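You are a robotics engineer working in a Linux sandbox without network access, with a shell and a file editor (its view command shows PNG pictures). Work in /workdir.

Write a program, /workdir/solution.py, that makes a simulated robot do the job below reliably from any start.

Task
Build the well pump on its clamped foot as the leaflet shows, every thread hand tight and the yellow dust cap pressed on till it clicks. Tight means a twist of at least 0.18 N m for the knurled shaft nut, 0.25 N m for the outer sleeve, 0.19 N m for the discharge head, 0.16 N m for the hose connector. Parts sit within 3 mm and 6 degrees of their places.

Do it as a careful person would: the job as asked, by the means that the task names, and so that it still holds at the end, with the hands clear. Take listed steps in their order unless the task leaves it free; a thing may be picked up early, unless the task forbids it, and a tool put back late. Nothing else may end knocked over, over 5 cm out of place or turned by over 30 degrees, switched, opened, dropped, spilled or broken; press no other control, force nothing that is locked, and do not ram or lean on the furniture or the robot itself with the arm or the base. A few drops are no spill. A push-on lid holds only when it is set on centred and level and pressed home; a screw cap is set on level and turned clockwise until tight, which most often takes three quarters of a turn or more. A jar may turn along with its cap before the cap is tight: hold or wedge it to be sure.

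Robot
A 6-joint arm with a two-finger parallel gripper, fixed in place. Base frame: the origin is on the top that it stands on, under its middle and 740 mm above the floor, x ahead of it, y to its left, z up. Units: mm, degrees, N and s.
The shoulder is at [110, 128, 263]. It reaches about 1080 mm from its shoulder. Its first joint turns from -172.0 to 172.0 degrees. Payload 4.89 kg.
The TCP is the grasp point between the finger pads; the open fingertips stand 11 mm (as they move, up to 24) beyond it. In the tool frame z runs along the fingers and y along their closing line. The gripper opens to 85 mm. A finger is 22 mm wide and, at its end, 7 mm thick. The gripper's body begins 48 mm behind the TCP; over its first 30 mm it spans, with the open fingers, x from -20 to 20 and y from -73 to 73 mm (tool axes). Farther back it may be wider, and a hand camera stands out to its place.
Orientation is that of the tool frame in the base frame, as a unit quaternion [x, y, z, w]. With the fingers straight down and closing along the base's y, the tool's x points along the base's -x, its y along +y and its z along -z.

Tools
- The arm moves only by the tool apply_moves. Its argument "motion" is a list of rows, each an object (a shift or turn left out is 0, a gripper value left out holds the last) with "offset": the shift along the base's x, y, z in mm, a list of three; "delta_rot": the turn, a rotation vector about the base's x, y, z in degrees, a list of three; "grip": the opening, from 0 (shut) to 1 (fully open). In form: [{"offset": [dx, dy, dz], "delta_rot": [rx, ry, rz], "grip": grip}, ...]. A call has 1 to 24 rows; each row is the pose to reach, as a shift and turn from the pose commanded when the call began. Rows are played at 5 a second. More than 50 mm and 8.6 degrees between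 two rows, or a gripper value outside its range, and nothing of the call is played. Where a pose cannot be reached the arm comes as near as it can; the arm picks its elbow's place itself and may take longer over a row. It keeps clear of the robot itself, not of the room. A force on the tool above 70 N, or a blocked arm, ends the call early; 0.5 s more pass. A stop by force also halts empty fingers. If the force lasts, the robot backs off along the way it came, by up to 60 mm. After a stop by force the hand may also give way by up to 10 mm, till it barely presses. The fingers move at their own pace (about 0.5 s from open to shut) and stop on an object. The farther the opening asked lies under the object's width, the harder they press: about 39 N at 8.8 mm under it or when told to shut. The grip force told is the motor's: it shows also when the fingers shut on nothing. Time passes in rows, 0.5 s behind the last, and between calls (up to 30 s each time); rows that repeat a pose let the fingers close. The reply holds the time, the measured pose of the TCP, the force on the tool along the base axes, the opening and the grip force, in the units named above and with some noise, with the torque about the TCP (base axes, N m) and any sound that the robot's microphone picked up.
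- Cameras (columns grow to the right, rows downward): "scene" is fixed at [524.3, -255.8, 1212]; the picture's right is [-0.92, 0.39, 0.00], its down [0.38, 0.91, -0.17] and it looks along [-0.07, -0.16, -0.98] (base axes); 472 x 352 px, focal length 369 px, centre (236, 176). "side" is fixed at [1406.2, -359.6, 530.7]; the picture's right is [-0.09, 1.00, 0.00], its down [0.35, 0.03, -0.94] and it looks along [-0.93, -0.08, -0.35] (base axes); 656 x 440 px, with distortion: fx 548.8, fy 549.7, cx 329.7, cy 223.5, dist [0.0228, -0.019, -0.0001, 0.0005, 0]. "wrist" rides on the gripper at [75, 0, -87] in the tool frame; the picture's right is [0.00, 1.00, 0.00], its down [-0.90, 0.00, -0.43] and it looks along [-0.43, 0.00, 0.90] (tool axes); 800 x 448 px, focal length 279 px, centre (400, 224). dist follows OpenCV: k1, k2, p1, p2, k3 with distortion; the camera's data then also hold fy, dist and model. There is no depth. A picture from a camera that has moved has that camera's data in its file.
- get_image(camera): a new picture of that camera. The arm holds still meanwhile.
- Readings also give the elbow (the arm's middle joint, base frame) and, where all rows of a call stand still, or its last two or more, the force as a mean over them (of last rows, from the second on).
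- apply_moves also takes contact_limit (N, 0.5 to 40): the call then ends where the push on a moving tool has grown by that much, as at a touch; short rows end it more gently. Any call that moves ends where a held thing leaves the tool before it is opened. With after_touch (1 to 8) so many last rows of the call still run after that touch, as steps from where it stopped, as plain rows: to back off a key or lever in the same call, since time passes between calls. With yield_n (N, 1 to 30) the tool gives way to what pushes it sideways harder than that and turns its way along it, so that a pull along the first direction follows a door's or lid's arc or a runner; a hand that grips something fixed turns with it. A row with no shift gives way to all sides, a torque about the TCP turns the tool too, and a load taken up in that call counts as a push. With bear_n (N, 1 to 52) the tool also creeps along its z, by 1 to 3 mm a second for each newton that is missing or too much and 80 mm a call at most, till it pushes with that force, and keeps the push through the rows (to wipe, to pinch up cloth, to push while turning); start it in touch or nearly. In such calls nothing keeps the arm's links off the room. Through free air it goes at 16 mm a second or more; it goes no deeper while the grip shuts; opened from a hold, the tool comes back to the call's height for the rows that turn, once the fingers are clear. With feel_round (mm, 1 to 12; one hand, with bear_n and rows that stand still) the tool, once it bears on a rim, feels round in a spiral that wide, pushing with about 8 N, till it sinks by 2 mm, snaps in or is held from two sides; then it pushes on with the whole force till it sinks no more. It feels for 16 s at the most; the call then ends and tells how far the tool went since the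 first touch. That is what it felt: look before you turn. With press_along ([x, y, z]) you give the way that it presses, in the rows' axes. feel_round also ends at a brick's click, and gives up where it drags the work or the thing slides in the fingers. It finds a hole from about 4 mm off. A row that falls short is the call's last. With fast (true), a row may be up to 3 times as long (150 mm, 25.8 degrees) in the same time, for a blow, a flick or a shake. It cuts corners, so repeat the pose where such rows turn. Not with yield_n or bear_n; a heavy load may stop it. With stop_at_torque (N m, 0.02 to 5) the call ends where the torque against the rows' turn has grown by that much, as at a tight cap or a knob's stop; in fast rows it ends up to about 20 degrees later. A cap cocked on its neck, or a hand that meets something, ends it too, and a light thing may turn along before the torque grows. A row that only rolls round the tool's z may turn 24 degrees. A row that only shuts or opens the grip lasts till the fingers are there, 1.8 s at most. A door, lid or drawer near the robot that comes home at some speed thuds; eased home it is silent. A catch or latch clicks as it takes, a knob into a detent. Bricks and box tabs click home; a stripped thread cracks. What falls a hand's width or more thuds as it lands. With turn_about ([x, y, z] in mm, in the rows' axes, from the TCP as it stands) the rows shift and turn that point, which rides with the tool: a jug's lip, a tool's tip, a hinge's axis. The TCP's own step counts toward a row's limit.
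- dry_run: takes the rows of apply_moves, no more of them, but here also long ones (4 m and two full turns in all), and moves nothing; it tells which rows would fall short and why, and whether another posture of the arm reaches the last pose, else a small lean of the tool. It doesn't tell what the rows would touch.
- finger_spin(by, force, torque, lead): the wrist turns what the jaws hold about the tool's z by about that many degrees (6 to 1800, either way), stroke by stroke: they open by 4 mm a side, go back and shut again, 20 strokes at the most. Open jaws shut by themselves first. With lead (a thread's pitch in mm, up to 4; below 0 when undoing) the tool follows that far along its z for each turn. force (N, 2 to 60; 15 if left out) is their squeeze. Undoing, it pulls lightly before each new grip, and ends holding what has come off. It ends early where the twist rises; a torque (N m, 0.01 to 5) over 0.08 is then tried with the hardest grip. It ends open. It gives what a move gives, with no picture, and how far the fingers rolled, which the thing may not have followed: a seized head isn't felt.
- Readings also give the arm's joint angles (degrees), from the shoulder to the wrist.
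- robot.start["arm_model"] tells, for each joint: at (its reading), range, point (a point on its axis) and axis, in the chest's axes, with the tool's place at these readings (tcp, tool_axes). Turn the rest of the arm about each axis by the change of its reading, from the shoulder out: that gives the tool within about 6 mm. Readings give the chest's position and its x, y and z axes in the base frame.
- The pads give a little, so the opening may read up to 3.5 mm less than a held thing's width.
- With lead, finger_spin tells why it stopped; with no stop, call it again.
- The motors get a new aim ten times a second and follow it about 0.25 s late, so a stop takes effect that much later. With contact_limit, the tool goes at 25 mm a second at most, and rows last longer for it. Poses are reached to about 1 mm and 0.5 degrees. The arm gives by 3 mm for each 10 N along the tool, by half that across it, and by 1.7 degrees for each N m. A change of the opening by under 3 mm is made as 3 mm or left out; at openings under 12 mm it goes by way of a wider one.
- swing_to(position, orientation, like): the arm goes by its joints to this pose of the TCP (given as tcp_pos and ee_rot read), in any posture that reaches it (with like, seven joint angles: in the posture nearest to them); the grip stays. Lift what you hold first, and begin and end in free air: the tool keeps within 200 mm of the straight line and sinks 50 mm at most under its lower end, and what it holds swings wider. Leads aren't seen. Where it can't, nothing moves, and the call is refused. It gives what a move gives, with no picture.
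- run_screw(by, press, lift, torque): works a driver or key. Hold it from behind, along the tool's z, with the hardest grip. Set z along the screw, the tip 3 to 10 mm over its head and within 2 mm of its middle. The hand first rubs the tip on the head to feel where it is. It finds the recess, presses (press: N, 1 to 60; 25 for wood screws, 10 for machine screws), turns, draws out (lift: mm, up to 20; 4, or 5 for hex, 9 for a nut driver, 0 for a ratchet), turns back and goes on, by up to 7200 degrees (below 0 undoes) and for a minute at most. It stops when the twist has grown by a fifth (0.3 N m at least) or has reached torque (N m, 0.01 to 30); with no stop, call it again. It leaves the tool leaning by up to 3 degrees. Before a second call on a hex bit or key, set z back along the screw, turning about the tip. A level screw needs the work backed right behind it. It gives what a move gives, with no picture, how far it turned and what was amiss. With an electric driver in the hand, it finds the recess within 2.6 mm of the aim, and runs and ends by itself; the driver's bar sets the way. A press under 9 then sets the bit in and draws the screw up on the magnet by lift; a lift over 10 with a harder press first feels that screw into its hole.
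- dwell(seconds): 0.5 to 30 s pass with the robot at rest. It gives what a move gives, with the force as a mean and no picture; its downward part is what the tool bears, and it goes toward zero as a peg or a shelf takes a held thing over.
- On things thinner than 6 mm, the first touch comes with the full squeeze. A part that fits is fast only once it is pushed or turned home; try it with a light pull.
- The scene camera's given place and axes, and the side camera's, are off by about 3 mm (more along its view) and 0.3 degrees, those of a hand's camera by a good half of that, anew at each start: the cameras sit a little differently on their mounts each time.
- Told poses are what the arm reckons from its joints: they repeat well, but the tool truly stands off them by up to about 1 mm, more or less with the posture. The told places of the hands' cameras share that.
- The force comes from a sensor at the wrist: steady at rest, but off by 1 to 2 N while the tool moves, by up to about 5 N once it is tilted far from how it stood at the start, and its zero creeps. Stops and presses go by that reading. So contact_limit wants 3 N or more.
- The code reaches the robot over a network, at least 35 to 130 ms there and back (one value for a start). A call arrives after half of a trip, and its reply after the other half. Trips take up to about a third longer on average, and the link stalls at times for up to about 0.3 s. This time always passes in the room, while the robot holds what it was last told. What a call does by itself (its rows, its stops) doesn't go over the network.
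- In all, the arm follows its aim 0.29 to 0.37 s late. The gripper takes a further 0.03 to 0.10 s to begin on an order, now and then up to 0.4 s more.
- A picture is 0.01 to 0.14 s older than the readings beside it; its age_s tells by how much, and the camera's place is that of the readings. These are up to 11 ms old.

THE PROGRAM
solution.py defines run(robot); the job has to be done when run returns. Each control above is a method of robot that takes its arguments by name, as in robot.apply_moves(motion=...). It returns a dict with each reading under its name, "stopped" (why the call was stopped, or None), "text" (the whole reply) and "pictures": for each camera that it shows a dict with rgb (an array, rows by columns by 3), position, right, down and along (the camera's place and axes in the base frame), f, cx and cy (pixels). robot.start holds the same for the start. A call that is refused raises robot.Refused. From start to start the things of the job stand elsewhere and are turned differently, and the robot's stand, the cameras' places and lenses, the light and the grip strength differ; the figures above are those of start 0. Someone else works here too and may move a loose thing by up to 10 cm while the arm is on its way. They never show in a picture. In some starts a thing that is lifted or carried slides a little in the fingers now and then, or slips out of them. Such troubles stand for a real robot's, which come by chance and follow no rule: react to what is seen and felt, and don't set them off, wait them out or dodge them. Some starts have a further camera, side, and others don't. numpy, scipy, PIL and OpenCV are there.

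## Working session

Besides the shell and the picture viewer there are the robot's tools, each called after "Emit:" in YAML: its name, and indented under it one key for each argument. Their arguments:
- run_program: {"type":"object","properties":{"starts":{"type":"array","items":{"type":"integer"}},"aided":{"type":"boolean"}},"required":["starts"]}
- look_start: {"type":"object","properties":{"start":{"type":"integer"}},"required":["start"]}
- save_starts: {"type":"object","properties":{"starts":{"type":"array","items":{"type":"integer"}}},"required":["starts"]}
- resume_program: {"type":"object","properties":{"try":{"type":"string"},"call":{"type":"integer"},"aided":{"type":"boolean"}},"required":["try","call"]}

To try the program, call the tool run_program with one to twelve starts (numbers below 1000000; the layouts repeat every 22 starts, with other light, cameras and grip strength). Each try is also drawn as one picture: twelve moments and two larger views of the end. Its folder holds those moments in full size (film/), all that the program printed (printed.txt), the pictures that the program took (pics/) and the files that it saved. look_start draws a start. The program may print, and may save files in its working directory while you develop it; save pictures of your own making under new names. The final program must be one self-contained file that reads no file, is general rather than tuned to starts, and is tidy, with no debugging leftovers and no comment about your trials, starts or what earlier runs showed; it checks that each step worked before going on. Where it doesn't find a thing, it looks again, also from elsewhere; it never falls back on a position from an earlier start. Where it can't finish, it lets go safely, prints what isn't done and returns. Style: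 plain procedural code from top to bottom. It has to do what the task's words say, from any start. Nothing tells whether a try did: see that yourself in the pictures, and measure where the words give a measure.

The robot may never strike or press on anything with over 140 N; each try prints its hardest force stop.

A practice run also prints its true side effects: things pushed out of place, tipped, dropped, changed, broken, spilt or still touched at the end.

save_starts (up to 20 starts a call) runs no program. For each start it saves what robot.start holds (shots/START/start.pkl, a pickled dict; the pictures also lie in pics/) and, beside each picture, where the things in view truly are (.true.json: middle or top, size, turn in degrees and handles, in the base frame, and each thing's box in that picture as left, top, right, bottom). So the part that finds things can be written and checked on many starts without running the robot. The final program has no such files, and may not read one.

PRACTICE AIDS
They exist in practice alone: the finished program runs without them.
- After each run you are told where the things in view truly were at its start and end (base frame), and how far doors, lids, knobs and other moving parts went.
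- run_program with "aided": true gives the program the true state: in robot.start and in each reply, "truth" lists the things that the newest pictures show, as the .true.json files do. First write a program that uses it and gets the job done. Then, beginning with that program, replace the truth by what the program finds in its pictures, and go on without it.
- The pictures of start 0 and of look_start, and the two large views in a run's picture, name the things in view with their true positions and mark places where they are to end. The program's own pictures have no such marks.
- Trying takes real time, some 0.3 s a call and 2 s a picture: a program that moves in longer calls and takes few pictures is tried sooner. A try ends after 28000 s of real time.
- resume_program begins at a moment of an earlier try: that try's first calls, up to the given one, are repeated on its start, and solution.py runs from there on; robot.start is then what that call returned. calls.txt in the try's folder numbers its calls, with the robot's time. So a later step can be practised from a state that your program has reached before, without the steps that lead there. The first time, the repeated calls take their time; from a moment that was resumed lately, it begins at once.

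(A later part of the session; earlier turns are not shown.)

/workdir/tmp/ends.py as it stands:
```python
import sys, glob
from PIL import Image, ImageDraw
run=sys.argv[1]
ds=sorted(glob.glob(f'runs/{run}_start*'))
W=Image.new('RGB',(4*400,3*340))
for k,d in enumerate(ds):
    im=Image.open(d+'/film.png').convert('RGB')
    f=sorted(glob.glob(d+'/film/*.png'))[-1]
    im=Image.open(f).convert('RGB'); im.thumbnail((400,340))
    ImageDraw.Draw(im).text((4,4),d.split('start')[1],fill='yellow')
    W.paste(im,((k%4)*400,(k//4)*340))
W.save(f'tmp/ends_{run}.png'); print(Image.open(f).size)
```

Emit:
run_program:
  starts: [220,221,222,223,224,225,226,227,228,229,230,231]

```text
start 220: the program ran to its end; ended at 1278 s after 847 calls; force stops 0; side effects: none; picture: runs/057_start220/film.png
truly, at the start (base frame, mm): strainer ring middle [631.0, -478.0, 11.0], turned -64.0 degrees; stage impeller middle [460.0, -353.0, 5.0], turned -10.0 degrees; diffuser bowl middle [414.0, -485.0, 10.0], turned 84.0 degrees; stage impeller middle [421.0, -268.0, 5.0], turned 22.0 degrees; diffuser bowl middle [357.0, -370.0, 10.0], turned 25.0 degrees; stage impeller middle [525.0, -499.0, 5.0], turned -146.0 degrees; diffuser bowl middle [407.0, -654.0, 10.0], turned -60.0 degrees; stage impeller middle [570.0, -586.0, 5.0], turned 144.0 degrees; diffuser bowl middle [529.0, -838.0, 10.0], turned 61.0 degrees; bearing spider middle [644.0, -810.0, 6.0], turned 80.0 degrees; shaft bush middle [719.0, -732.0, 9.0], turned 76.0 degrees; valve poppet middle [232.0, -257.0, 17.0], turned -82.0 degrees; knurled shaft nut middle [115.0, -305.0, 5.0], turned -1.0 degrees; outer sleeve middle [123.0, -504.0, 30.0], turned -168.0 degrees; discharge head middle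 [16.0, -294.0, 18.0], turned 171.0 degrees; hose connector middle [341.0, -558.0, 16.0], turned -56.0 degrees
truly, at the end (base frame, mm): strainer ring middle [290.0, -431.0, 33.0], turned -95.0 degrees; stage impeller middle [290.0, -431.0, 62.0], turned -47.0 degrees; diffuser bowl middle [291.0, -432.0, 81.0], turned 83.0 degrees; stage impeller middle [290.0, -432.0, 79.0], turned 15.0 degrees; diffuser bowl middle [291.0, -431.0, 64.0], turned -66.0 degrees; stage impeller middle [290.0, -431.0, 96.0], turned -165.0 degrees; diffuser bowl middle [290.0, -432.0, 98.0], turned -62.0 degrees; stage impeller middle [290.0, -432.0, 113.0], turned 135.0 degrees; diffuser bowl middle [291.0, -432.0, 115.0], turned -74.0 degrees; bearing spider middle [291.0, -431.0, 128.0], turned -161.0 degrees; shaft bush middle [291.0, -431.0, 134.0], turned -179.0 degrees; valve poppet middle [236.0, -255.0, 17.0], turned -84.0 degrees; knurled shaft nut middle [104.0, -60.0, 13.0], turned 118.0 degrees; outer sleeve middle [123.0, -504.0, 30.0], turned -168.0 degrees; discharge head middle [16.0, -294.0, 18.0], turned 171.0 degrees; hose connector middle [341.0, -558.0, 16.0], turned -56.0 degrees
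Stopped: the knurled shaft nut couldn't be fitted. Not fitted: knurled shaft nut, outer sleeve, discharge head, valve poppet, hose connector, dust cap

start 221: the program ran to its end; ended at 1266 s after 548 calls; force stops 0; side effects: none; picture: runs/057_start221/film.png
truly, at the start (base frame, mm): strainer ring middle [633.0, -300.0, 11.0], turned -42.0 degrees; stage impeller middle [383.0, -359.0, 5.0], turned -46.0 degrees; diffuser bowl middle [269.0, -315.0, 10.0], turned 38.0 degrees; stage impeller middle [430.0, -481.0, 5.0], turned 144.0 degrees; diffuser bowl middle [401.0, -174.0, 10.0], turned -79.0 degrees; stage impeller middle [561.0, -414.0, 5.0], turned -65.0 degrees; diffuser bowl middle [685.0, -384.0, 10.0], turned 76.0 degrees; stage impeller middle [517.0, -517.0, 5.0], turned 129.0 degrees; diffuser bowl middle [463.0, -311.0, 10.0], turned 47.0 degrees; bearing spider middle [614.0, -520.0, 6.0], turned -30.0 degrees; shaft bush middle [421.0, -569.0, 9.0], turned 170.0 degrees; valve poppet middle [375.0, -23.0, 17.0], turned 122.0 degrees; knurled shaft nut middle [402.0, -420.0, 5.0], turned 122.0 degrees; outer sleeve middle [213.0, -182.0, 30.0], turned -51.0 degrees; discharge head middle [295.0, -76.0, 18.0], turned -104.0 degrees; hose connector middle [183.0, -377.0, 16.0], turned 51.0 degrees
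truly, at the end (base frame, mm): strainer ring middle [326.0, -254.0, 33.0], turned -71.0 degrees; stage impeller middle [326.0, -255.0, 62.0], turned -44.0 degrees; diffuser bowl middle [326.0, -255.0, 81.0], turned 54.0 degrees; stage impeller middle [326.0, -255.0, 79.0], turned 136.0 degrees; diffuser bowl middle [326.0, -255.0, 64.0], turned -108.0 degrees; stage impeller middle [326.0, -255.0, 96.0], turned -105.0 degrees; diffuser bowl middle [325.0, -255.0, 115.0], turned 46.0 degrees; stage impeller middle [326.0, -255.0, 113.0], turned 138.0 degrees; diffuser bowl middle [326.0, -255.0, 98.0], turned 33.0 degrees; bearing spider middle [326.0, -255.0, 128.0], turned -45.0 degrees; shaft bush middle [326.0, -255.0, 134.0], turned 171.0 degrees; valve poppet middle [325.0, -254.0, 190.0], turned 91.0 degrees; knurled shaft nut middle [325.0, -254.0, 147.0], turned 29.0 degrees; outer sleeve middle [325.0, -254.0, 106.0], turned 70.0 degrees; discharge head middle [325.0, -254.0, 176.0], turned -108.0 degrees; hose connector middle [325.0, -254.0, 208.0], turned -29.0 degrees
The pump is built.

start 222: the program ran to its end; ended at 1393 s after 607 calls; force stops 0; side effects: none; picture: runs/057_start222/film.png
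truly, at the start (base frame, mm): strainer ring middle [277.0, -485.0, 11.0], turned -128.0 degrees; stage impeller middle [416.0, -207.0, 5.0], turned 173.0 degrees; diffuser bowl middle [229.0, -54.0, 10.0], turned 26.0 degrees; stage impeller middle [579.0, -583.0, 5.0], turned 39.0 degrees; diffuser bowl middle [563.0, -477.0, 10.0], turned 130.0 degrees; stage impeller middle [385.0, -576.0, 5.0], turned 6.0 degrees; diffuser bowl middle [485.0, -388.0, 10.0], turned -174.0 degrees; stage impeller middle [575.0, -334.0, 5.0], turned 172.0 degrees; diffuser bowl middle [389.0, -374.0, 10.0], turned -132.0 degrees; bearing spider middle [663.0, -617.0, 6.0], turned 163.0 degrees; shaft bush middle [669.0, -408.0, 9.0], turned -121.0 degrees; valve poppet middle [270.0, -152.0, 17.0], turned -130.0 degrees; knurled shaft nut middle [356.0, -263.0, 5.0], turned 59.0 degrees; outer sleeve middle [231.0, -409.0, 30.0], turned -174.0 degrees; discharge head middle [100.0, -259.0, 18.0], turned -68.0 degrees; hose connector middle [397.0, -133.0, 16.0], turned 135.0 degrees
truly, at the end (base frame, mm): strainer ring middle [290.0, -290.0, 33.0], turned -99.0 degrees; stage impeller middle [290.0, -290.0, 62.0], turned 133.0 degrees; diffuser bowl middle [290.0, -290.0, 98.0], turned -19.0 degrees; stage impeller middle [290.0, -290.0, 113.0], turned 14.0 degrees; diffuser bowl middle [290.0, -290.0, 115.0], turned 115.0 degrees; stage impeller middle [290.0, -290.0, 96.0], turned -46.0 degrees; diffuser bowl middle [290.0, -291.0, 81.0], turned 171.0 degrees; stage impeller middle [290.0, -290.0, 79.0], turned 136.0 degrees; diffuser bowl middle [290.0, -291.0, 64.0], turned -147.0 degrees; bearing spider middle [290.0, -290.0, 128.0], turned -152.0 degrees; shaft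 bush middle [290.0, -290.0, 134.0], turned -153.0 degrees; valve poppet middle [290.0, -291.0, 190.0], turned -121.0 degrees; knurled shaft nut middle [290.0, -290.0, 147.0], turned -96.0 degrees; outer sleeve middle [290.0, -290.0, 106.0], turned 73.0 degrees; discharge head middle [290.0, -290.0, 176.0], turned -44.0 degrees; hose connector middle [290.0, -290.0, 208.0], turned -46.0 degrees
The pump is built.

start 223: the program ran to its end; ended at 1639 s after 764 calls; force stops 1, the hardest at 70 N; side effects: none; picture: runs/057_start223/film.png
truly, at the start (base frame, mm): strainer ring middle [556.0, -651.0, 11.0], turned 57.0 degrees; stage impeller middle [479.0, -524.0, 5.0], turned 86.0 degrees; diffuser bowl middle [534.0, -447.0, 10.0], turned -149.0 degrees; stage impeller middle [658.0, -642.0, 5.0], turned 24.0 degrees; diffuser bowl middle [279.0, -564.0, 10.0], turned 179.0 degrees; stage impeller middle [393.0, -484.0, 5.0], turned 24.0 degrees; diffuser bowl middle [632.0, -518.0, 10.0], turned -176.0 degrees; stage impeller middle [495.0, -774.0, 5.0], turned -70.0 degrees; diffuser bowl middle [656.0, -800.0, 10.0], turned -162.0 degrees; bearing spider middle [440.0, -361.0, 6.0], turned -71.0 degrees; shaft bush middle [585.0, -569.0, 9.0], turned -117.0 degrees; valve poppet middle [127.0, -344.0, 17.0], turned -20.0 degrees; knurled shaft nut middle [352.0, -394.0, 5.0], turned 55.0 degrees; outer sleeve middle [304.0, -254.0, 30.0], turned 158.0 degrees; discharge head middle [187.0, -392.0, 18.0], turned -48.0 degrees; hose connector middle [216.0, -314.0, 16.0], turned -44.0 degrees
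truly, at the end (base frame, mm): strainer ring middle [290.0, -432.0, 33.0], turned 71.0 degrees; stage impeller middle [290.0, -432.0, 79.0], turned 75.0 degrees; diffuser bowl middle [290.0, -432.0, 81.0], turned -166.0 degrees; stage impeller middle [290.0, -432.0, 113.0], turned 75.0 degrees; diffuser bowl middle [290.0, -432.0, 64.0], turned 178.0 degrees; stage impeller middle [290.0, -432.0, 62.0], turned 13.0 degrees; diffuser bowl middle [290.0, -431.0, 98.0], turned -162.0 degrees; stage impeller middle [290.0, -432.0, 96.0], turned -166.0 degrees; diffuser bowl middle [290.0, -431.0, 115.0], turned -43.0 degrees; bearing spider middle [290.0, -432.0, 128.0], turned -88.0 degrees; shaft bush middle [290.0, -432.0, 134.0], turned -133.0 degrees; valve poppet middle [290.0, -431.0, 190.0], turned -37.0 degrees; knurled shaft nut middle [290.0, -431.0, 147.0], turned 48.0 degrees; outer sleeve middle [290.0, -431.0, 106.0], turned 118.0 degrees; discharge head middle [290.0, -431.0, 176.0], turned -58.0 degrees; hose connector middle [290.0, -431.0, 208.0], turned 22.0 degrees
The pump is built.

start 224: the program ran to its end; ended at 1477 s after 639 calls; force stops 0; side effects: none; picture: runs/057_start224/film.png
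truly, at the start (base frame, mm): strainer ring middle [476.0, -574.0, 11.0], turned 93.0 degrees; stage impeller middle [488.0, -337.0, 5.0], turned -158.0 degrees; diffuser bowl middle [508.0, -757.0, 10.0], turned 52.0 degrees; stage impeller middle [396.0, -462.0, 5.0], turned 105.0 degrees; diffuser bowl middle [204.0, -524.0, 10.0], turned 101.0 degrees; stage impeller middle [407.0, -901.0, 5.0], turned 47.0 degrees; diffuser bowl middle [313.0, -727.0, 10.0], turned -94.0 degrees; stage impeller middle [331.0, -848.0, 5.0], turned -157.0 degrees; diffuser bowl middle [302.0, -547.0, 10.0], turned -43.0 degrees; bearing spider middle [170.0, -737.0, 6.0], turned -71.0 degrees; shaft bush middle [157.0, -836.0, 9.0], turned -58.0 degrees; valve poppet middle [368.0, -290.0, 16.0], turned 140.0 degrees; knurled shaft nut middle [414.0, -383.0, 5.0], turned -66.0 degrees; outer sleeve middle [192.0, -270.0, 29.0], turned -1.0 degrees; discharge head middle [111.0, -366.0, 17.0], turned -55.0 degrees; hose connector middle [357.0, -152.0, 16.0], turned -170.0 degrees
truly, at the end (base frame, mm): strainer ring middle [300.0, -410.0, 33.0], turned 86.0 degrees; stage impeller middle [300.0, -410.0, 79.0], turned 149.0 degrees; diffuser bowl middle [300.0, -410.0, 115.0], turned 122.0 degrees; stage impeller middle [300.0, -410.0, 62.0], turned 90.0 degrees; diffuser bowl middle [300.0, -410.0, 81.0], turned 114.0 degrees; stage impeller middle [300.0, -410.0, 113.0], turned 151.0 degrees; diffuser bowl middle [300.0, -410.0, 98.0], turned -95.0 degrees; stage impeller middle [300.0, -410.0, 96.0], turned -90.0 degrees; diffuser bowl middle [300.0, -410.0, 64.0], turned -41.0 degrees; bearing spider middle [299.0, -410.0, 128.0], turned -54.0 degrees; shaft bush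 middle [300.0, -410.0, 133.0], turned -103.0 degrees; valve poppet middle [300.0, -410.0, 190.0], turned 126.0 degrees; knurled shaft nut middle [300.0, -410.0, 147.0], turned -133.0 degrees; outer sleeve middle [300.0, -410.0, 106.0], turned 119.0 degrees; discharge head middle [300.0, -410.0, 176.0], turned -19.0 degrees; hose connector middle [300.0, -410.0, 208.0], turned 5.0 degrees
The pump is built.

start 225: the program ran to its end; ended at 1383 s after 587 calls; force stops 0; side effects: none; picture: runs/057_start225/film.png
truly, at the start (base frame, mm): strainer ring middle [439.0, -273.0, 11.0], turned -93.0 degrees; stage impeller middle [549.0, -198.0, 5.0], turned 34.0 degrees; diffuser bowl middle [636.0, -135.0, 10.0], turned -58.0 degrees; stage impeller middle [928.0, -89.0, 5.0], turned 168.0 degrees; diffuser bowl middle [759.0, -304.0, 10.0], turned -164.0 degrees; stage impeller middle [629.0, -294.0, 5.0], turned -171.0 degrees; diffuser bowl middle [617.0, 24.0, 10.0], turned 119.0 degrees; stage impeller middle [879.0, 11.0, 5.0], turned -19.0 degrees; diffuser bowl middle [756.0, 26.0, 10.0], turned -19.0 degrees; bearing spider middle [793.0, -150.0, 6.0], turned 108.0 degrees; shaft bush middle [750.0, -229.0, 9.0], turned 52.0 degrees; valve poppet middle [347.0, -110.0, 17.0], turned -1.0 degrees; knurled shaft nut middle [459.0, 32.0, 5.0], turned -71.0 degrees; outer sleeve middle [315.0, -240.0, 30.0], turned 75.0 degrees; discharge head middle [182.0, -248.0, 18.0], turned 162.0 degrees; hose connector middle [582.0, -51.0, 16.0], turned -4.0 degrees
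truly, at the end (base frame, mm): strainer ring middle [460.0, -150.0, 33.0], turned 165.0 degrees; stage impeller middle [460.0, -150.0, 62.0], turned 2.0 degrees; diffuser bowl middle [460.0, -151.0, 64.0], turned -72.0 degrees; stage impeller middle [460.0, -150.0, 113.0], turned -179.0 degrees; diffuser bowl middle [461.0, -150.0, 98.0], turned -179.0 degrees; stage impeller middle [460.0, -150.0, 79.0], turned 179.0 degrees; diffuser bowl middle [460.0, -151.0, 81.0], turned 60.0 degrees; stage impeller middle [460.0, -150.0, 96.0], turned 0.0 degrees; diffuser bowl middle [461.0, -151.0, 115.0], turned -47.0 degrees; bearing spider middle [460.0, -150.0, 128.0], turned 94.0 degrees; shaft bush middle [460.0, -150.0, 134.0], turned 38.0 degrees; valve poppet middle [461.0, -151.0, 190.0], turned 16.0 degrees; knurled shaft nut middle [460.0, -150.0, 147.0], turned -148.0 degrees; outer sleeve middle [460.0, -150.0, 106.0], turned 88.0 degrees; discharge head middle [460.0, -150.0, 176.0], turned -153.0 degrees; hose connector middle [460.0, -150.0, 208.0], turned 37.0 degrees
The pump is built.

start 226: the program ran to its end; ended at 1412 s after 610 calls; force stops 0; side effects: none; picture: runs/057_start226/film.png
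truly, at the start (base frame, mm): strainer ring middle [559.0, -211.0, 11.0], turned 44.0 degrees; stage impeller middle [571.0, -28.0, 5.0], turned -128.0 degrees; diffuser bowl middle [705.0, 43.0, 10.0], turned 92.0 degrees; stage impeller middle [855.0, 42.0, 5.0], turned -126.0 degrees; diffuser bowl middle [794.0, -240.0, 10.0], turned 107.0 degrees; stage impeller middle [918.0, -49.0, 5.0], turned 143.0 degrees; diffuser bowl middle [653.0, -189.0, 10.0], turned 170.0 degrees; stage impeller middle [780.0, -16.0, 5.0], turned -123.0 degrees; diffuser bowl middle [761.0, -98.0, 10.0], turned -160.0 degrees; bearing spider middle [897.0, -127.0, 6.0], turned 112.0 degrees; shaft bush middle [693.0, -43.0, 9.0], turned -7.0 degrees; valve poppet middle [383.0, -339.0, 17.0], turned 74.0 degrees; knurled shaft nut middle [361.0, -171.0, 5.0], turned 102.0 degrees; outer sleeve middle [459.0, -41.0, 30.0], turned 176.0 degrees; discharge head middle [293.0, -53.0, 18.0], turned 91.0 degrees; hose connector middle [474.0, -240.0, 16.0], turned 139.0 degrees
truly, at the end (base frame, mm): strainer ring middle [461.0, -151.0, 33.0], turned 49.0 degrees; stage impeller middle [460.0, -150.0, 62.0], turned -118.0 degrees; diffuser bowl middle [461.0, -150.0, 98.0], turned 61.0 degrees; stage impeller middle [460.0, -150.0, 96.0], turned -179.0 degrees; diffuser bowl middle [460.0, -150.0, 115.0], turned 90.0 degrees; stage impeller middle [460.0, -150.0, 113.0], turned 178.0 degrees; diffuser bowl middle [460.0, -150.0, 64.0], turned 155.0 degrees; stage impeller middle [460.0, -150.0, 79.0], turned -179.0 degrees; diffuser bowl middle [461.0, -151.0, 81.0], turned -176.0 degrees; bearing spider middle [460.0, -150.0, 128.0], turned 138.0 degrees; shaft bush middle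 [460.0, -150.0, 134.0], turned -26.0 degrees; valve poppet middle [459.0, -150.0, 190.0], turned 90.0 degrees; knurled shaft nut middle [460.0, -150.0, 147.0], turned 10.0 degrees; outer sleeve middle [460.0, -150.0, 106.0], turned 130.0 degrees; discharge head middle [460.0, -150.0, 176.0], turned 102.0 degrees; hose connector middle [460.0, -150.0, 208.0], turned 46.0 degrees
The pump is built.

start 227: the program ran to its end; ended at 1424 s after 605 calls; force stops 0; side effects: none; picture: runs/057_start227/film.png
truly, at the start (base frame, mm): strainer ring middle [390.0, -608.0, 11.0], turned 87.0 degrees; stage impeller middle [381.0, -478.0, 5.0], turned 2.0 degrees; diffuser bowl middle [490.0, -356.0, 10.0], turned -11.0 degrees; stage impeller middle [502.0, -578.0, 5.0], turned 74.0 degrees; diffuser bowl middle [266.0, -502.0, 10.0], turned -140.0 degrees; stage impeller middle [252.0, -898.0, 5.0], turned 177.0 degrees; diffuser bowl middle [175.0, -472.0, 10.0], turned 60.0 degrees; stage impeller middle [227.0, -790.0, 5.0], turned 36.0 degrees; diffuser bowl middle [375.0, -719.0, 10.0], turned 92.0 degrees; bearing spider middle [216.0, -589.0, 6.0], turned -173.0 degrees; shaft bush middle [261.0, -668.0, 9.0], turned -122.0 degrees; valve poppet middle [417.0, -349.0, 16.0], turned 24.0 degrees; knurled shaft nut middle [319.0, -292.0, 5.0], turned 129.0 degrees; outer sleeve middle [187.0, -317.0, 29.0], turned -151.0 degrees; discharge head middle [176.0, -138.0, 17.0], turned 73.0 degrees; hose connector middle [423.0, -56.0, 16.0], turned 160.0 degrees
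truly, at the end (base frame, mm): strainer ring middle [299.0, -410.0, 33.0], turned 86.0 degrees; stage impeller middle [299.0, -410.0, 62.0], turned -32.0 degrees; diffuser bowl middle [299.0, -410.0, 98.0], turned -43.0 degrees; stage impeller middle [299.0, -410.0, 79.0], turned 30.0 degrees; diffuser bowl middle [299.0, -410.0, 64.0], turned -126.0 degrees; stage impeller middle [299.0, -410.0, 113.0], turned 90.0 degrees; diffuser bowl middle [299.0, -410.0, 81.0], turned 74.0 degrees; stage impeller middle [299.0, -410.0, 96.0], turned 90.0 degrees; diffuser bowl middle [299.0, -410.0, 115.0], turned 90.0 degrees; bearing spider middle [299.0, -409.0, 128.0], turned -160.0 degrees; shaft bush middle [299.0, -409.0, 134.0], turned -125.0 degrees; valve poppet middle [299.0, -409.0, 190.0], turned 7.0 degrees; knurled shaft nut middle [299.0, -409.0, 147.0], turned 93.0 degrees; outer sleeve middle [299.0, -409.0, 106.0], turned 89.0 degrees; discharge head middle [299.0, -409.0, 176.0], turned 4.0 degrees; hose connector middle [299.0, -409.0, 208.0], turned -57.0 degrees
The pump is built.

start 228: the program ran to its end; ended at 1539 s after 676 calls; force stops 0; side effects: none; picture: runs/057_start228/film.png
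truly, at the start (base frame, mm): strainer ring middle [413.0, -353.0, 11.0], turned -44.0 degrees; stage impeller middle [338.0, -105.0, 5.0], turned -32.0 degrees; diffuser bowl middle [511.0, -216.0, 10.0], turned -21.0 degrees; stage impeller middle [646.0, -558.0, 5.0], turned 103.0 degrees; diffuser bowl middle [755.0, -578.0, 10.0], turned 87.0 degrees; stage impeller middle [532.0, -118.0, 5.0], turned 72.0 degrees; diffuser bowl middle [675.0, -382.0, 10.0], turned 12.0 degrees; stage impeller middle [735.0, -305.0, 5.0], turned 165.0 degrees; diffuser bowl middle [783.0, -365.0, 10.0], turned -50.0 degrees; bearing spider middle [653.0, -227.0, 6.0], turned 167.0 degrees; shaft bush middle [539.0, -409.0, 9.0], turned -125.0 degrees; valve poppet middle [451.0, -74.0, 17.0], turned 125.0 degrees; knurled shaft nut middle [545.0, -38.0, 5.0], turned -113.0 degrees; outer sleeve middle [292.0, 183.0, 30.0], turned 71.0 degrees; discharge head middle [405.0, 9.0, 18.0], turned -143.0 degrees; hose connector middle [303.0, -230.0, 16.0], turned -41.0 degrees
truly, at the end (base frame, mm): strainer ring middle [432.0, -148.0, 33.0], turned -29.0 degrees; stage impeller middle [432.0, -149.0, 79.0], turned 14.0 degrees; diffuser bowl middle [432.0, -149.0, 64.0], turned -21.0 degrees; stage impeller middle [432.0, -149.0, 113.0], turned 133.0 degrees; diffuser bowl middle [432.0, -149.0, 115.0], turned 8.0 degrees; stage impeller middle [432.0, -149.0, 62.0], turned 15.0 degrees; diffuser bowl middle [432.0, -148.0, 81.0], turned 11.0 degrees; stage impeller middle [431.0, -149.0, 96.0], turned 135.0 degrees; diffuser bowl middle [431.0, -149.0, 98.0], turned -41.0 degrees; bearing spider middle [432.0, -148.0, 128.0], turned 152.0 degrees; shaft bush middle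 [432.0, -149.0, 134.0], turned -110.0 degrees; valve poppet middle [431.0, -149.0, 190.0], turned 50.0 degrees; knurled shaft nut middle [431.0, -148.0, 147.0], turned -178.0 degrees; outer sleeve middle [431.0, -148.0, 106.0], turned 102.0 degrees; discharge head middle [431.0, -148.0, 176.0], turned -159.0 degrees; hose connector middle [431.0, -148.0, 208.0], turned 74.0 degrees
The pump is built.

start 229: the program ran to its end; ended at 1485 s after 642 calls; force stops 0; side effects: none; picture: runs/057_start229/film.png
truly, at the start (base frame, mm): strainer ring middle [393.0, 41.0, 11.0], turned -103.0 degrees; stage impeller middle [566.0, -330.0, 5.0], turned 85.0 degrees; diffuser bowl middle [695.0, -92.0, 10.0], turned -65.0 degrees; stage impeller middle [860.0, -17.0, 5.0], turned 100.0 degrees; diffuser bowl middle [719.0, -295.0, 10.0], turned -48.0 degrees; stage impeller middle [569.0, -114.0, 5.0], turned 111.0 degrees; diffuser bowl middle [546.0, 17.0, 10.0], turned 142.0 degrees; stage impeller middle [694.0, -211.0, 5.0], turned 132.0 degrees; diffuser bowl middle [581.0, -220.0, 10.0], turned -78.0 degrees; bearing spider middle [407.0, -285.0, 6.0], turned -90.0 degrees; shaft bush middle [799.0, -40.0, 9.0], turned -35.0 degrees; valve poppet middle [234.0, -183.0, 17.0], turned -35.0 degrees; knurled shaft nut middle [237.0, -258.0, 5.0], turned 78.0 degrees; outer sleeve middle [235.0, -24.0, 30.0], turned 44.0 degrees; discharge head middle [389.0, -72.0, 18.0], turned 18.0 degrees; hose connector middle [344.0, -232.0, 16.0], turned 76.0 degrees
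truly, at the end (base frame, mm): strainer ring middle [460.0, -150.0, 33.0], turned -118.0 degrees; stage impeller middle [460.0, -150.0, 79.0], turned 59.0 degrees; diffuser bowl middle [460.0, -150.0, 98.0], turned -83.0 degrees; stage impeller middle [460.0, -150.0, 113.0], turned 62.0 degrees; diffuser bowl middle [460.0, -150.0, 115.0], turned -68.0 degrees; stage impeller middle [460.0, -150.0, 62.0], turned 118.0 degrees; diffuser bowl middle [461.0, -150.0, 81.0], turned 110.0 degrees; stage impeller middle [460.0, -150.0, 96.0], turned 120.0 degrees; diffuser bowl middle [460.0, -150.0, 64.0], turned -79.0 degrees; bearing spider middle [460.0, -150.0, 128.0], turned -82.0 degrees; shaft bush middle [460.0, -150.0, 134.0], turned -73.0 degrees; valve poppet middle [460.0, -150.0, 190.0], turned 10.0 degrees; knurled shaft nut middle [460.0, -150.0, 147.0], turned 94.0 degrees; outer sleeve middle [460.0, -150.0, 106.0], turned 136.0 degrees; discharge head middle [460.0, -150.0, 176.0], turned 54.0 degrees; hose connector middle [460.0, -150.0, 208.0], turned 32.0 degrees
The pump is built.

start 230: the program ran to its end; ended at 1396 s after 611 calls; force stops 0; side effects: none; picture: runs/057_start230/film.png
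truly, at the start (base frame, mm): strainer ring middle [300.0, -240.0, 11.0], turned 35.0 degrees; stage impeller middle [691.0, -217.0, 5.0], turned -23.0 degrees; diffuser bowl middle [398.0, -267.0, 10.0], turned -51.0 degrees; stage impeller middle [631.0, -449.0, 5.0], turned 8.0 degrees; diffuser bowl middle [578.0, -297.0, 10.0], turned 64.0 degrees; stage impeller middle [611.0, -45.0, 5.0], turned -116.0 degrees; diffuser bowl middle [752.0, -370.0, 10.0], turned -55.0 degrees; stage impeller middle [633.0, -552.0, 5.0], turned -12.0 degrees; diffuser bowl middle [857.0, -304.0, 10.0], turned -1.0 degrees; bearing spider middle [777.0, -470.0, 6.0], turned 37.0 degrees; shaft bush middle [564.0, -378.0, 9.0], turned -86.0 degrees; valve poppet middle [453.0, -11.0, 17.0], turned -177.0 degrees; knurled shaft nut middle [513.0, -209.0, 5.0], turned 51.0 degrees; outer sleeve middle [282.0, 134.0, 30.0], turned 179.0 degrees; discharge head middle [502.0, 69.0, 18.0], turned 77.0 degrees; hose connector middle [557.0, -175.0, 16.0], turned 150.0 degrees
truly, at the end (base frame, mm): strainer ring middle [432.0, -149.0, 33.0], turned 60.0 degrees; stage impeller middle [432.0, -149.0, 79.0], turned -44.0 degrees; diffuser bowl middle [431.0, -149.0, 64.0], turned -36.0 degrees; stage impeller middle [432.0, -149.0, 96.0], turned 13.0 degrees; diffuser bowl middle [432.0, -149.0, 81.0], turned 59.0 degrees; stage impeller middle [432.0, -149.0, 62.0], turned -165.0 degrees; diffuser bowl middle [432.0, -149.0, 98.0], turned -58.0 degrees; stage impeller middle [432.0, -149.0, 113.0], turned 12.0 degrees; diffuser bowl middle [432.0, -149.0, 115.0], turned 40.0 degrees; bearing spider middle [431.0, -149.0, 128.0], turned 89.0 degrees; shaft bush middle [431.0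, -148.0, 134.0], turned -80.0 degrees; valve poppet middle [431.0, -148.0, 190.0], turned 168.0 degrees; knurled shaft nut middle [431.0, -148.0, 147.0], turned -6.0 degrees; outer sleeve middle [431.0, -148.0, 106.0], turned 143.0 degrees; discharge head middle [431.0, -148.0, 176.0], turned 34.0 degrees; hose connector middle [431.0, -148.0, 208.0], turned -12.0 degrees
The pump is built.

start 231: the program ran to its end; ended at 1292 s after 600 calls; force stops 0; side effects: none; picture: runs/057_start231/film.png
truly, at the start (base frame, mm): strainer ring middle [229.0, -752.0, 11.0], turned -74.0 degrees; stage impeller middle [418.0, -860.0, 5.0], turned -87.0 degrees; diffuser bowl middle [420.0, -936.0, 10.0], turned -63.0 degrees; stage impeller middle [198.0, -357.0, 5.0], turned 100.0 degrees; diffuser bowl middle [156.0, -616.0, 10.0], turned -157.0 degrees; stage impeller middle [382.0, -793.0, 5.0], turned -97.0 degrees; diffuser bowl middle [298.0, -589.0, 10.0], turned -16.0 degrees; stage impeller middle [382.0, -611.0, 5.0], turned 118.0 degrees; diffuser bowl middle [227.0, -903.0, 10.0], turned 40.0 degrees; bearing spider middle [387.0, -502.0, 6.0], turned 45.0 degrees; shaft bush middle [382.0, -731.0, 9.0], turned 58.0 degrees; valve poppet middle [393.0, -84.0, 16.0], turned -3.0 degrees; knurled shaft nut middle [266.0, -321.0, 5.0], turned -98.0 degrees; outer sleeve middle [363.0, -315.0, 29.0], turned -47.0 degrees; discharge head middle [203.0, -172.0, 17.0], turned 107.0 degrees; hose connector middle [424.0, -162.0, 16.0], turned 135.0 degrees
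truly, at the end (base frame, mm): strainer ring middle [300.0, -410.0, 33.0], turned -58.0 degrees; stage impeller middle [300.0, -410.0, 113.0], turned 150.0 degrees; diffuser bowl middle [300.0, -410.0, 115.0], turned 85.0 degrees; stage impeller middle [300.0, -410.0, 62.0], turned 90.0 degrees; diffuser bowl middle [299.0, -410.0, 81.0], turned -144.0 degrees; stage impeller middle [300.0, -410.0, 96.0], turned -32.0 degrees; diffuser bowl middle [300.0, -410.0, 64.0], turned -16.0 degrees; stage impeller middle [300.0, -410.0, 79.0], turned 92.0 degrees; diffuser bowl middle [300.0, -410.0, 98.0], turned -51.0 degrees; bearing spider middle [300.0, -410.0, 128.0], turned 38.0 degrees; shaft bush middle [300.0, -410.0, 134.0], turned 51.0 degrees; valve poppet middle [299.0, -409.0, 190.0], turned -33.0 degrees; knurled shaft nut middle [300.0, -410.0, 147.0], turned -73.0 degrees; outer sleeve middle [300.0, -410.0, 106.0], turned 40.0 degrees; discharge head middle [300.0, -410.0, 176.0], turned 56.0 degrees; hose connector middle [300.0, -410.0, 207.0], turned -12.0 degrees
The pump is built.
```

```bash
cd /workdir; grep -n "DBG\|log(" solution.py | cut -c1-110; cmp solution.py runs/057_start220/solution.py && echo same; python3 tmp/ends.py 057; python3 - <<'E'
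L=[l for l in open('/workdir/runs/057_start220/calls.txt').read().split('\n') if l]
print(' | '.join(l for l in L if 380<float(l.split()[1])<620).replace(' s apply_moves','m').replace(' s get_image','IMG'))
E
ls runs/057_start220/film runs/057_start223/film
```

```text
543:    cool, warm, light = np.log(green / red), np.log(green / blue), (red + green + blue) / 3
792:    shades = np.log(sample(view, view.rgb, placed(points, spot[None])[0]) + 10).reshape(len(along), len(ac
1070:        shades = np.log(view.rgb + 10)
1155:        shades = np.log(sample(view, view.rgb, place + points @ axes.T).mean(axis=1) + 10).reshape(len(ac
same
(640, 400)
243 380.6m | 244 382.0m | 245 387.1m | 246 388.1m | 247 388.2IMG | 248 389.5m | 249 392.0m | 250 393.2m | 251 394.2m | 252 394.3IMG | 253 395.6m | 254 400.9m | 255 401.9m | 256 403.0m | 257 406.5m | 258 407.8m | 259 409.2m | 260 414.5m | 261 415.3m | 262 416.3m | 263 416.4IMG | 264 417.8m | 265 420.2m | 266 421.4m | 267 422.5m | 268 422.5IMG | 269 423.8m | 270 429.3m | 271 430.5m | 272 431.5m | 273 434.4m | 274 435.6m | 275 436.9m | 276 441.7m | 277 442.8m | 278 442.8IMG | 279 444.2m | 280 446.6m | 281 447.9m | 282 448.9m | 283 449.0IMG | 284 450.2m | 285 455.5m | 286 456.4m | 287 457.4m | 288 459.9m | 289 460.9m | 290 462.6m | 291 463.9m | 292 464.9m | 293 466.8m | 294 467.6m | 295 468.4m | 296 469.3m | 297 470.1m | 298 471.0m | 299 471.8m | 300 472.6m | 301 473.5m | 302 474.3m | 303 475.2m | 304 476.0m | 305 476.9m | 306 477.7m | 307 478.5m | 308 479.5m | 309 480.4m | 310 481.2m | 311 482.1m | 312 482.9m | 313 483.7m | 314 484.6m | 315 485.4m | 316 486.2m | 317 487.1m | 318 488.3m | 319 491.5m | 320 492.6m | 321 492.6IMG | 322 492.8 s dry_run | 323 496.2m | 324 498.7m | 325 499.9m | 326 501.0m | 327 501.0IMG | 328 502.3m | 329 506.2m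 | 330 507.2m | 331 508.9m | 332 510.1m | 333 511.1m | 334 513.6 s finger_spin | 335 514.6m | 336 515.7m | 337 517.1m | 338 518.1 s dwell | 339 519.2 s dwell | 340 520.2 s dwell | 341 521.3 s dwell | 342 522.3 s dwell | 343 523.4 s dwell | 344 524.4 s dwell | 345 525.5 s dwell | 346 526.7m | 347 527.6m | 348 528.4m | 349 529.2m | 350 530.1m | 351 530.9m | 352 531.8m | 353 532.6m | 354 533.4m | 355 534.3m | 356 535.1m | 357 536.0m | 358 536.8m | 359 537.6m | 360 538.5m | 361 539.3m | 362 540.2m | 363 541.0m | 364 541.9m | 365 542.7m | 366 543.5m | 367 544.4m | 368 545.2m | 369 546.0m | 370 546.9m | 371 547.7m | 372 548.6m | 373 549.4m | 374 550.2m | 375 551.1m | 376 551.9m | 377 552.8m | 378 553.6m | 379 554.5m | 380 555.3m | 381 556.1m | 382 557.0m | 383 557.8m | 384 558.6m | 385 559.5m | 386 560.3m | 387 561.6m | 388 562.6m | 389 563.6m | 390 565.2m | 391 566.2m | 392 567.7m | 393 572.5m | 394 575.0m | 395 576.0m | 396 576.1IMG | 397 578.2m | 398 579.2m | 399 579.3IMG | 400 582.0m | 401 583.1m | 402 583.1IMG | 403 585.0m | 404 586.1m | 405 586.1IMG | 406 588.8m | 407 589.9m | 408 589.9IMG | 409 591.9m | 410 592.9m | 411 593.0IMG | 412 597.3m | 413 598.3m | 414 598.4IMG | 415 600.5m | 416 601.5m | 417 601.5IMG | 418 603.5m | 419 604.5m | 420 604.5IMG | 421 607.5m | 422 608.5m | 423 608.6IMG | 424 610.5m | 425 611.5m | 426 611.6IMG | 427 613.5m | 428 614.5m | 429 614.6IMG | 430 617.7m | 431 618.8m | 432 618.8IMG
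runs/057_start220/film:
00_0s.png
01_34s.png
02_94s.png
03_140s.png
04_195s.png
05_307s.png
06_429s.png
07_657s.png
08_775s.png
09_909s.png
10_1122s.png
11_1278s.png

runs/057_start223/film:
00_0s.png
01_48s.png
02_96s.png
03_156s.png
04_214s.png
05_340s.png
06_475s.png
07_718s.png
08_865s.png
09_1118s.png
10_1352s.png
11_1639s.png
```

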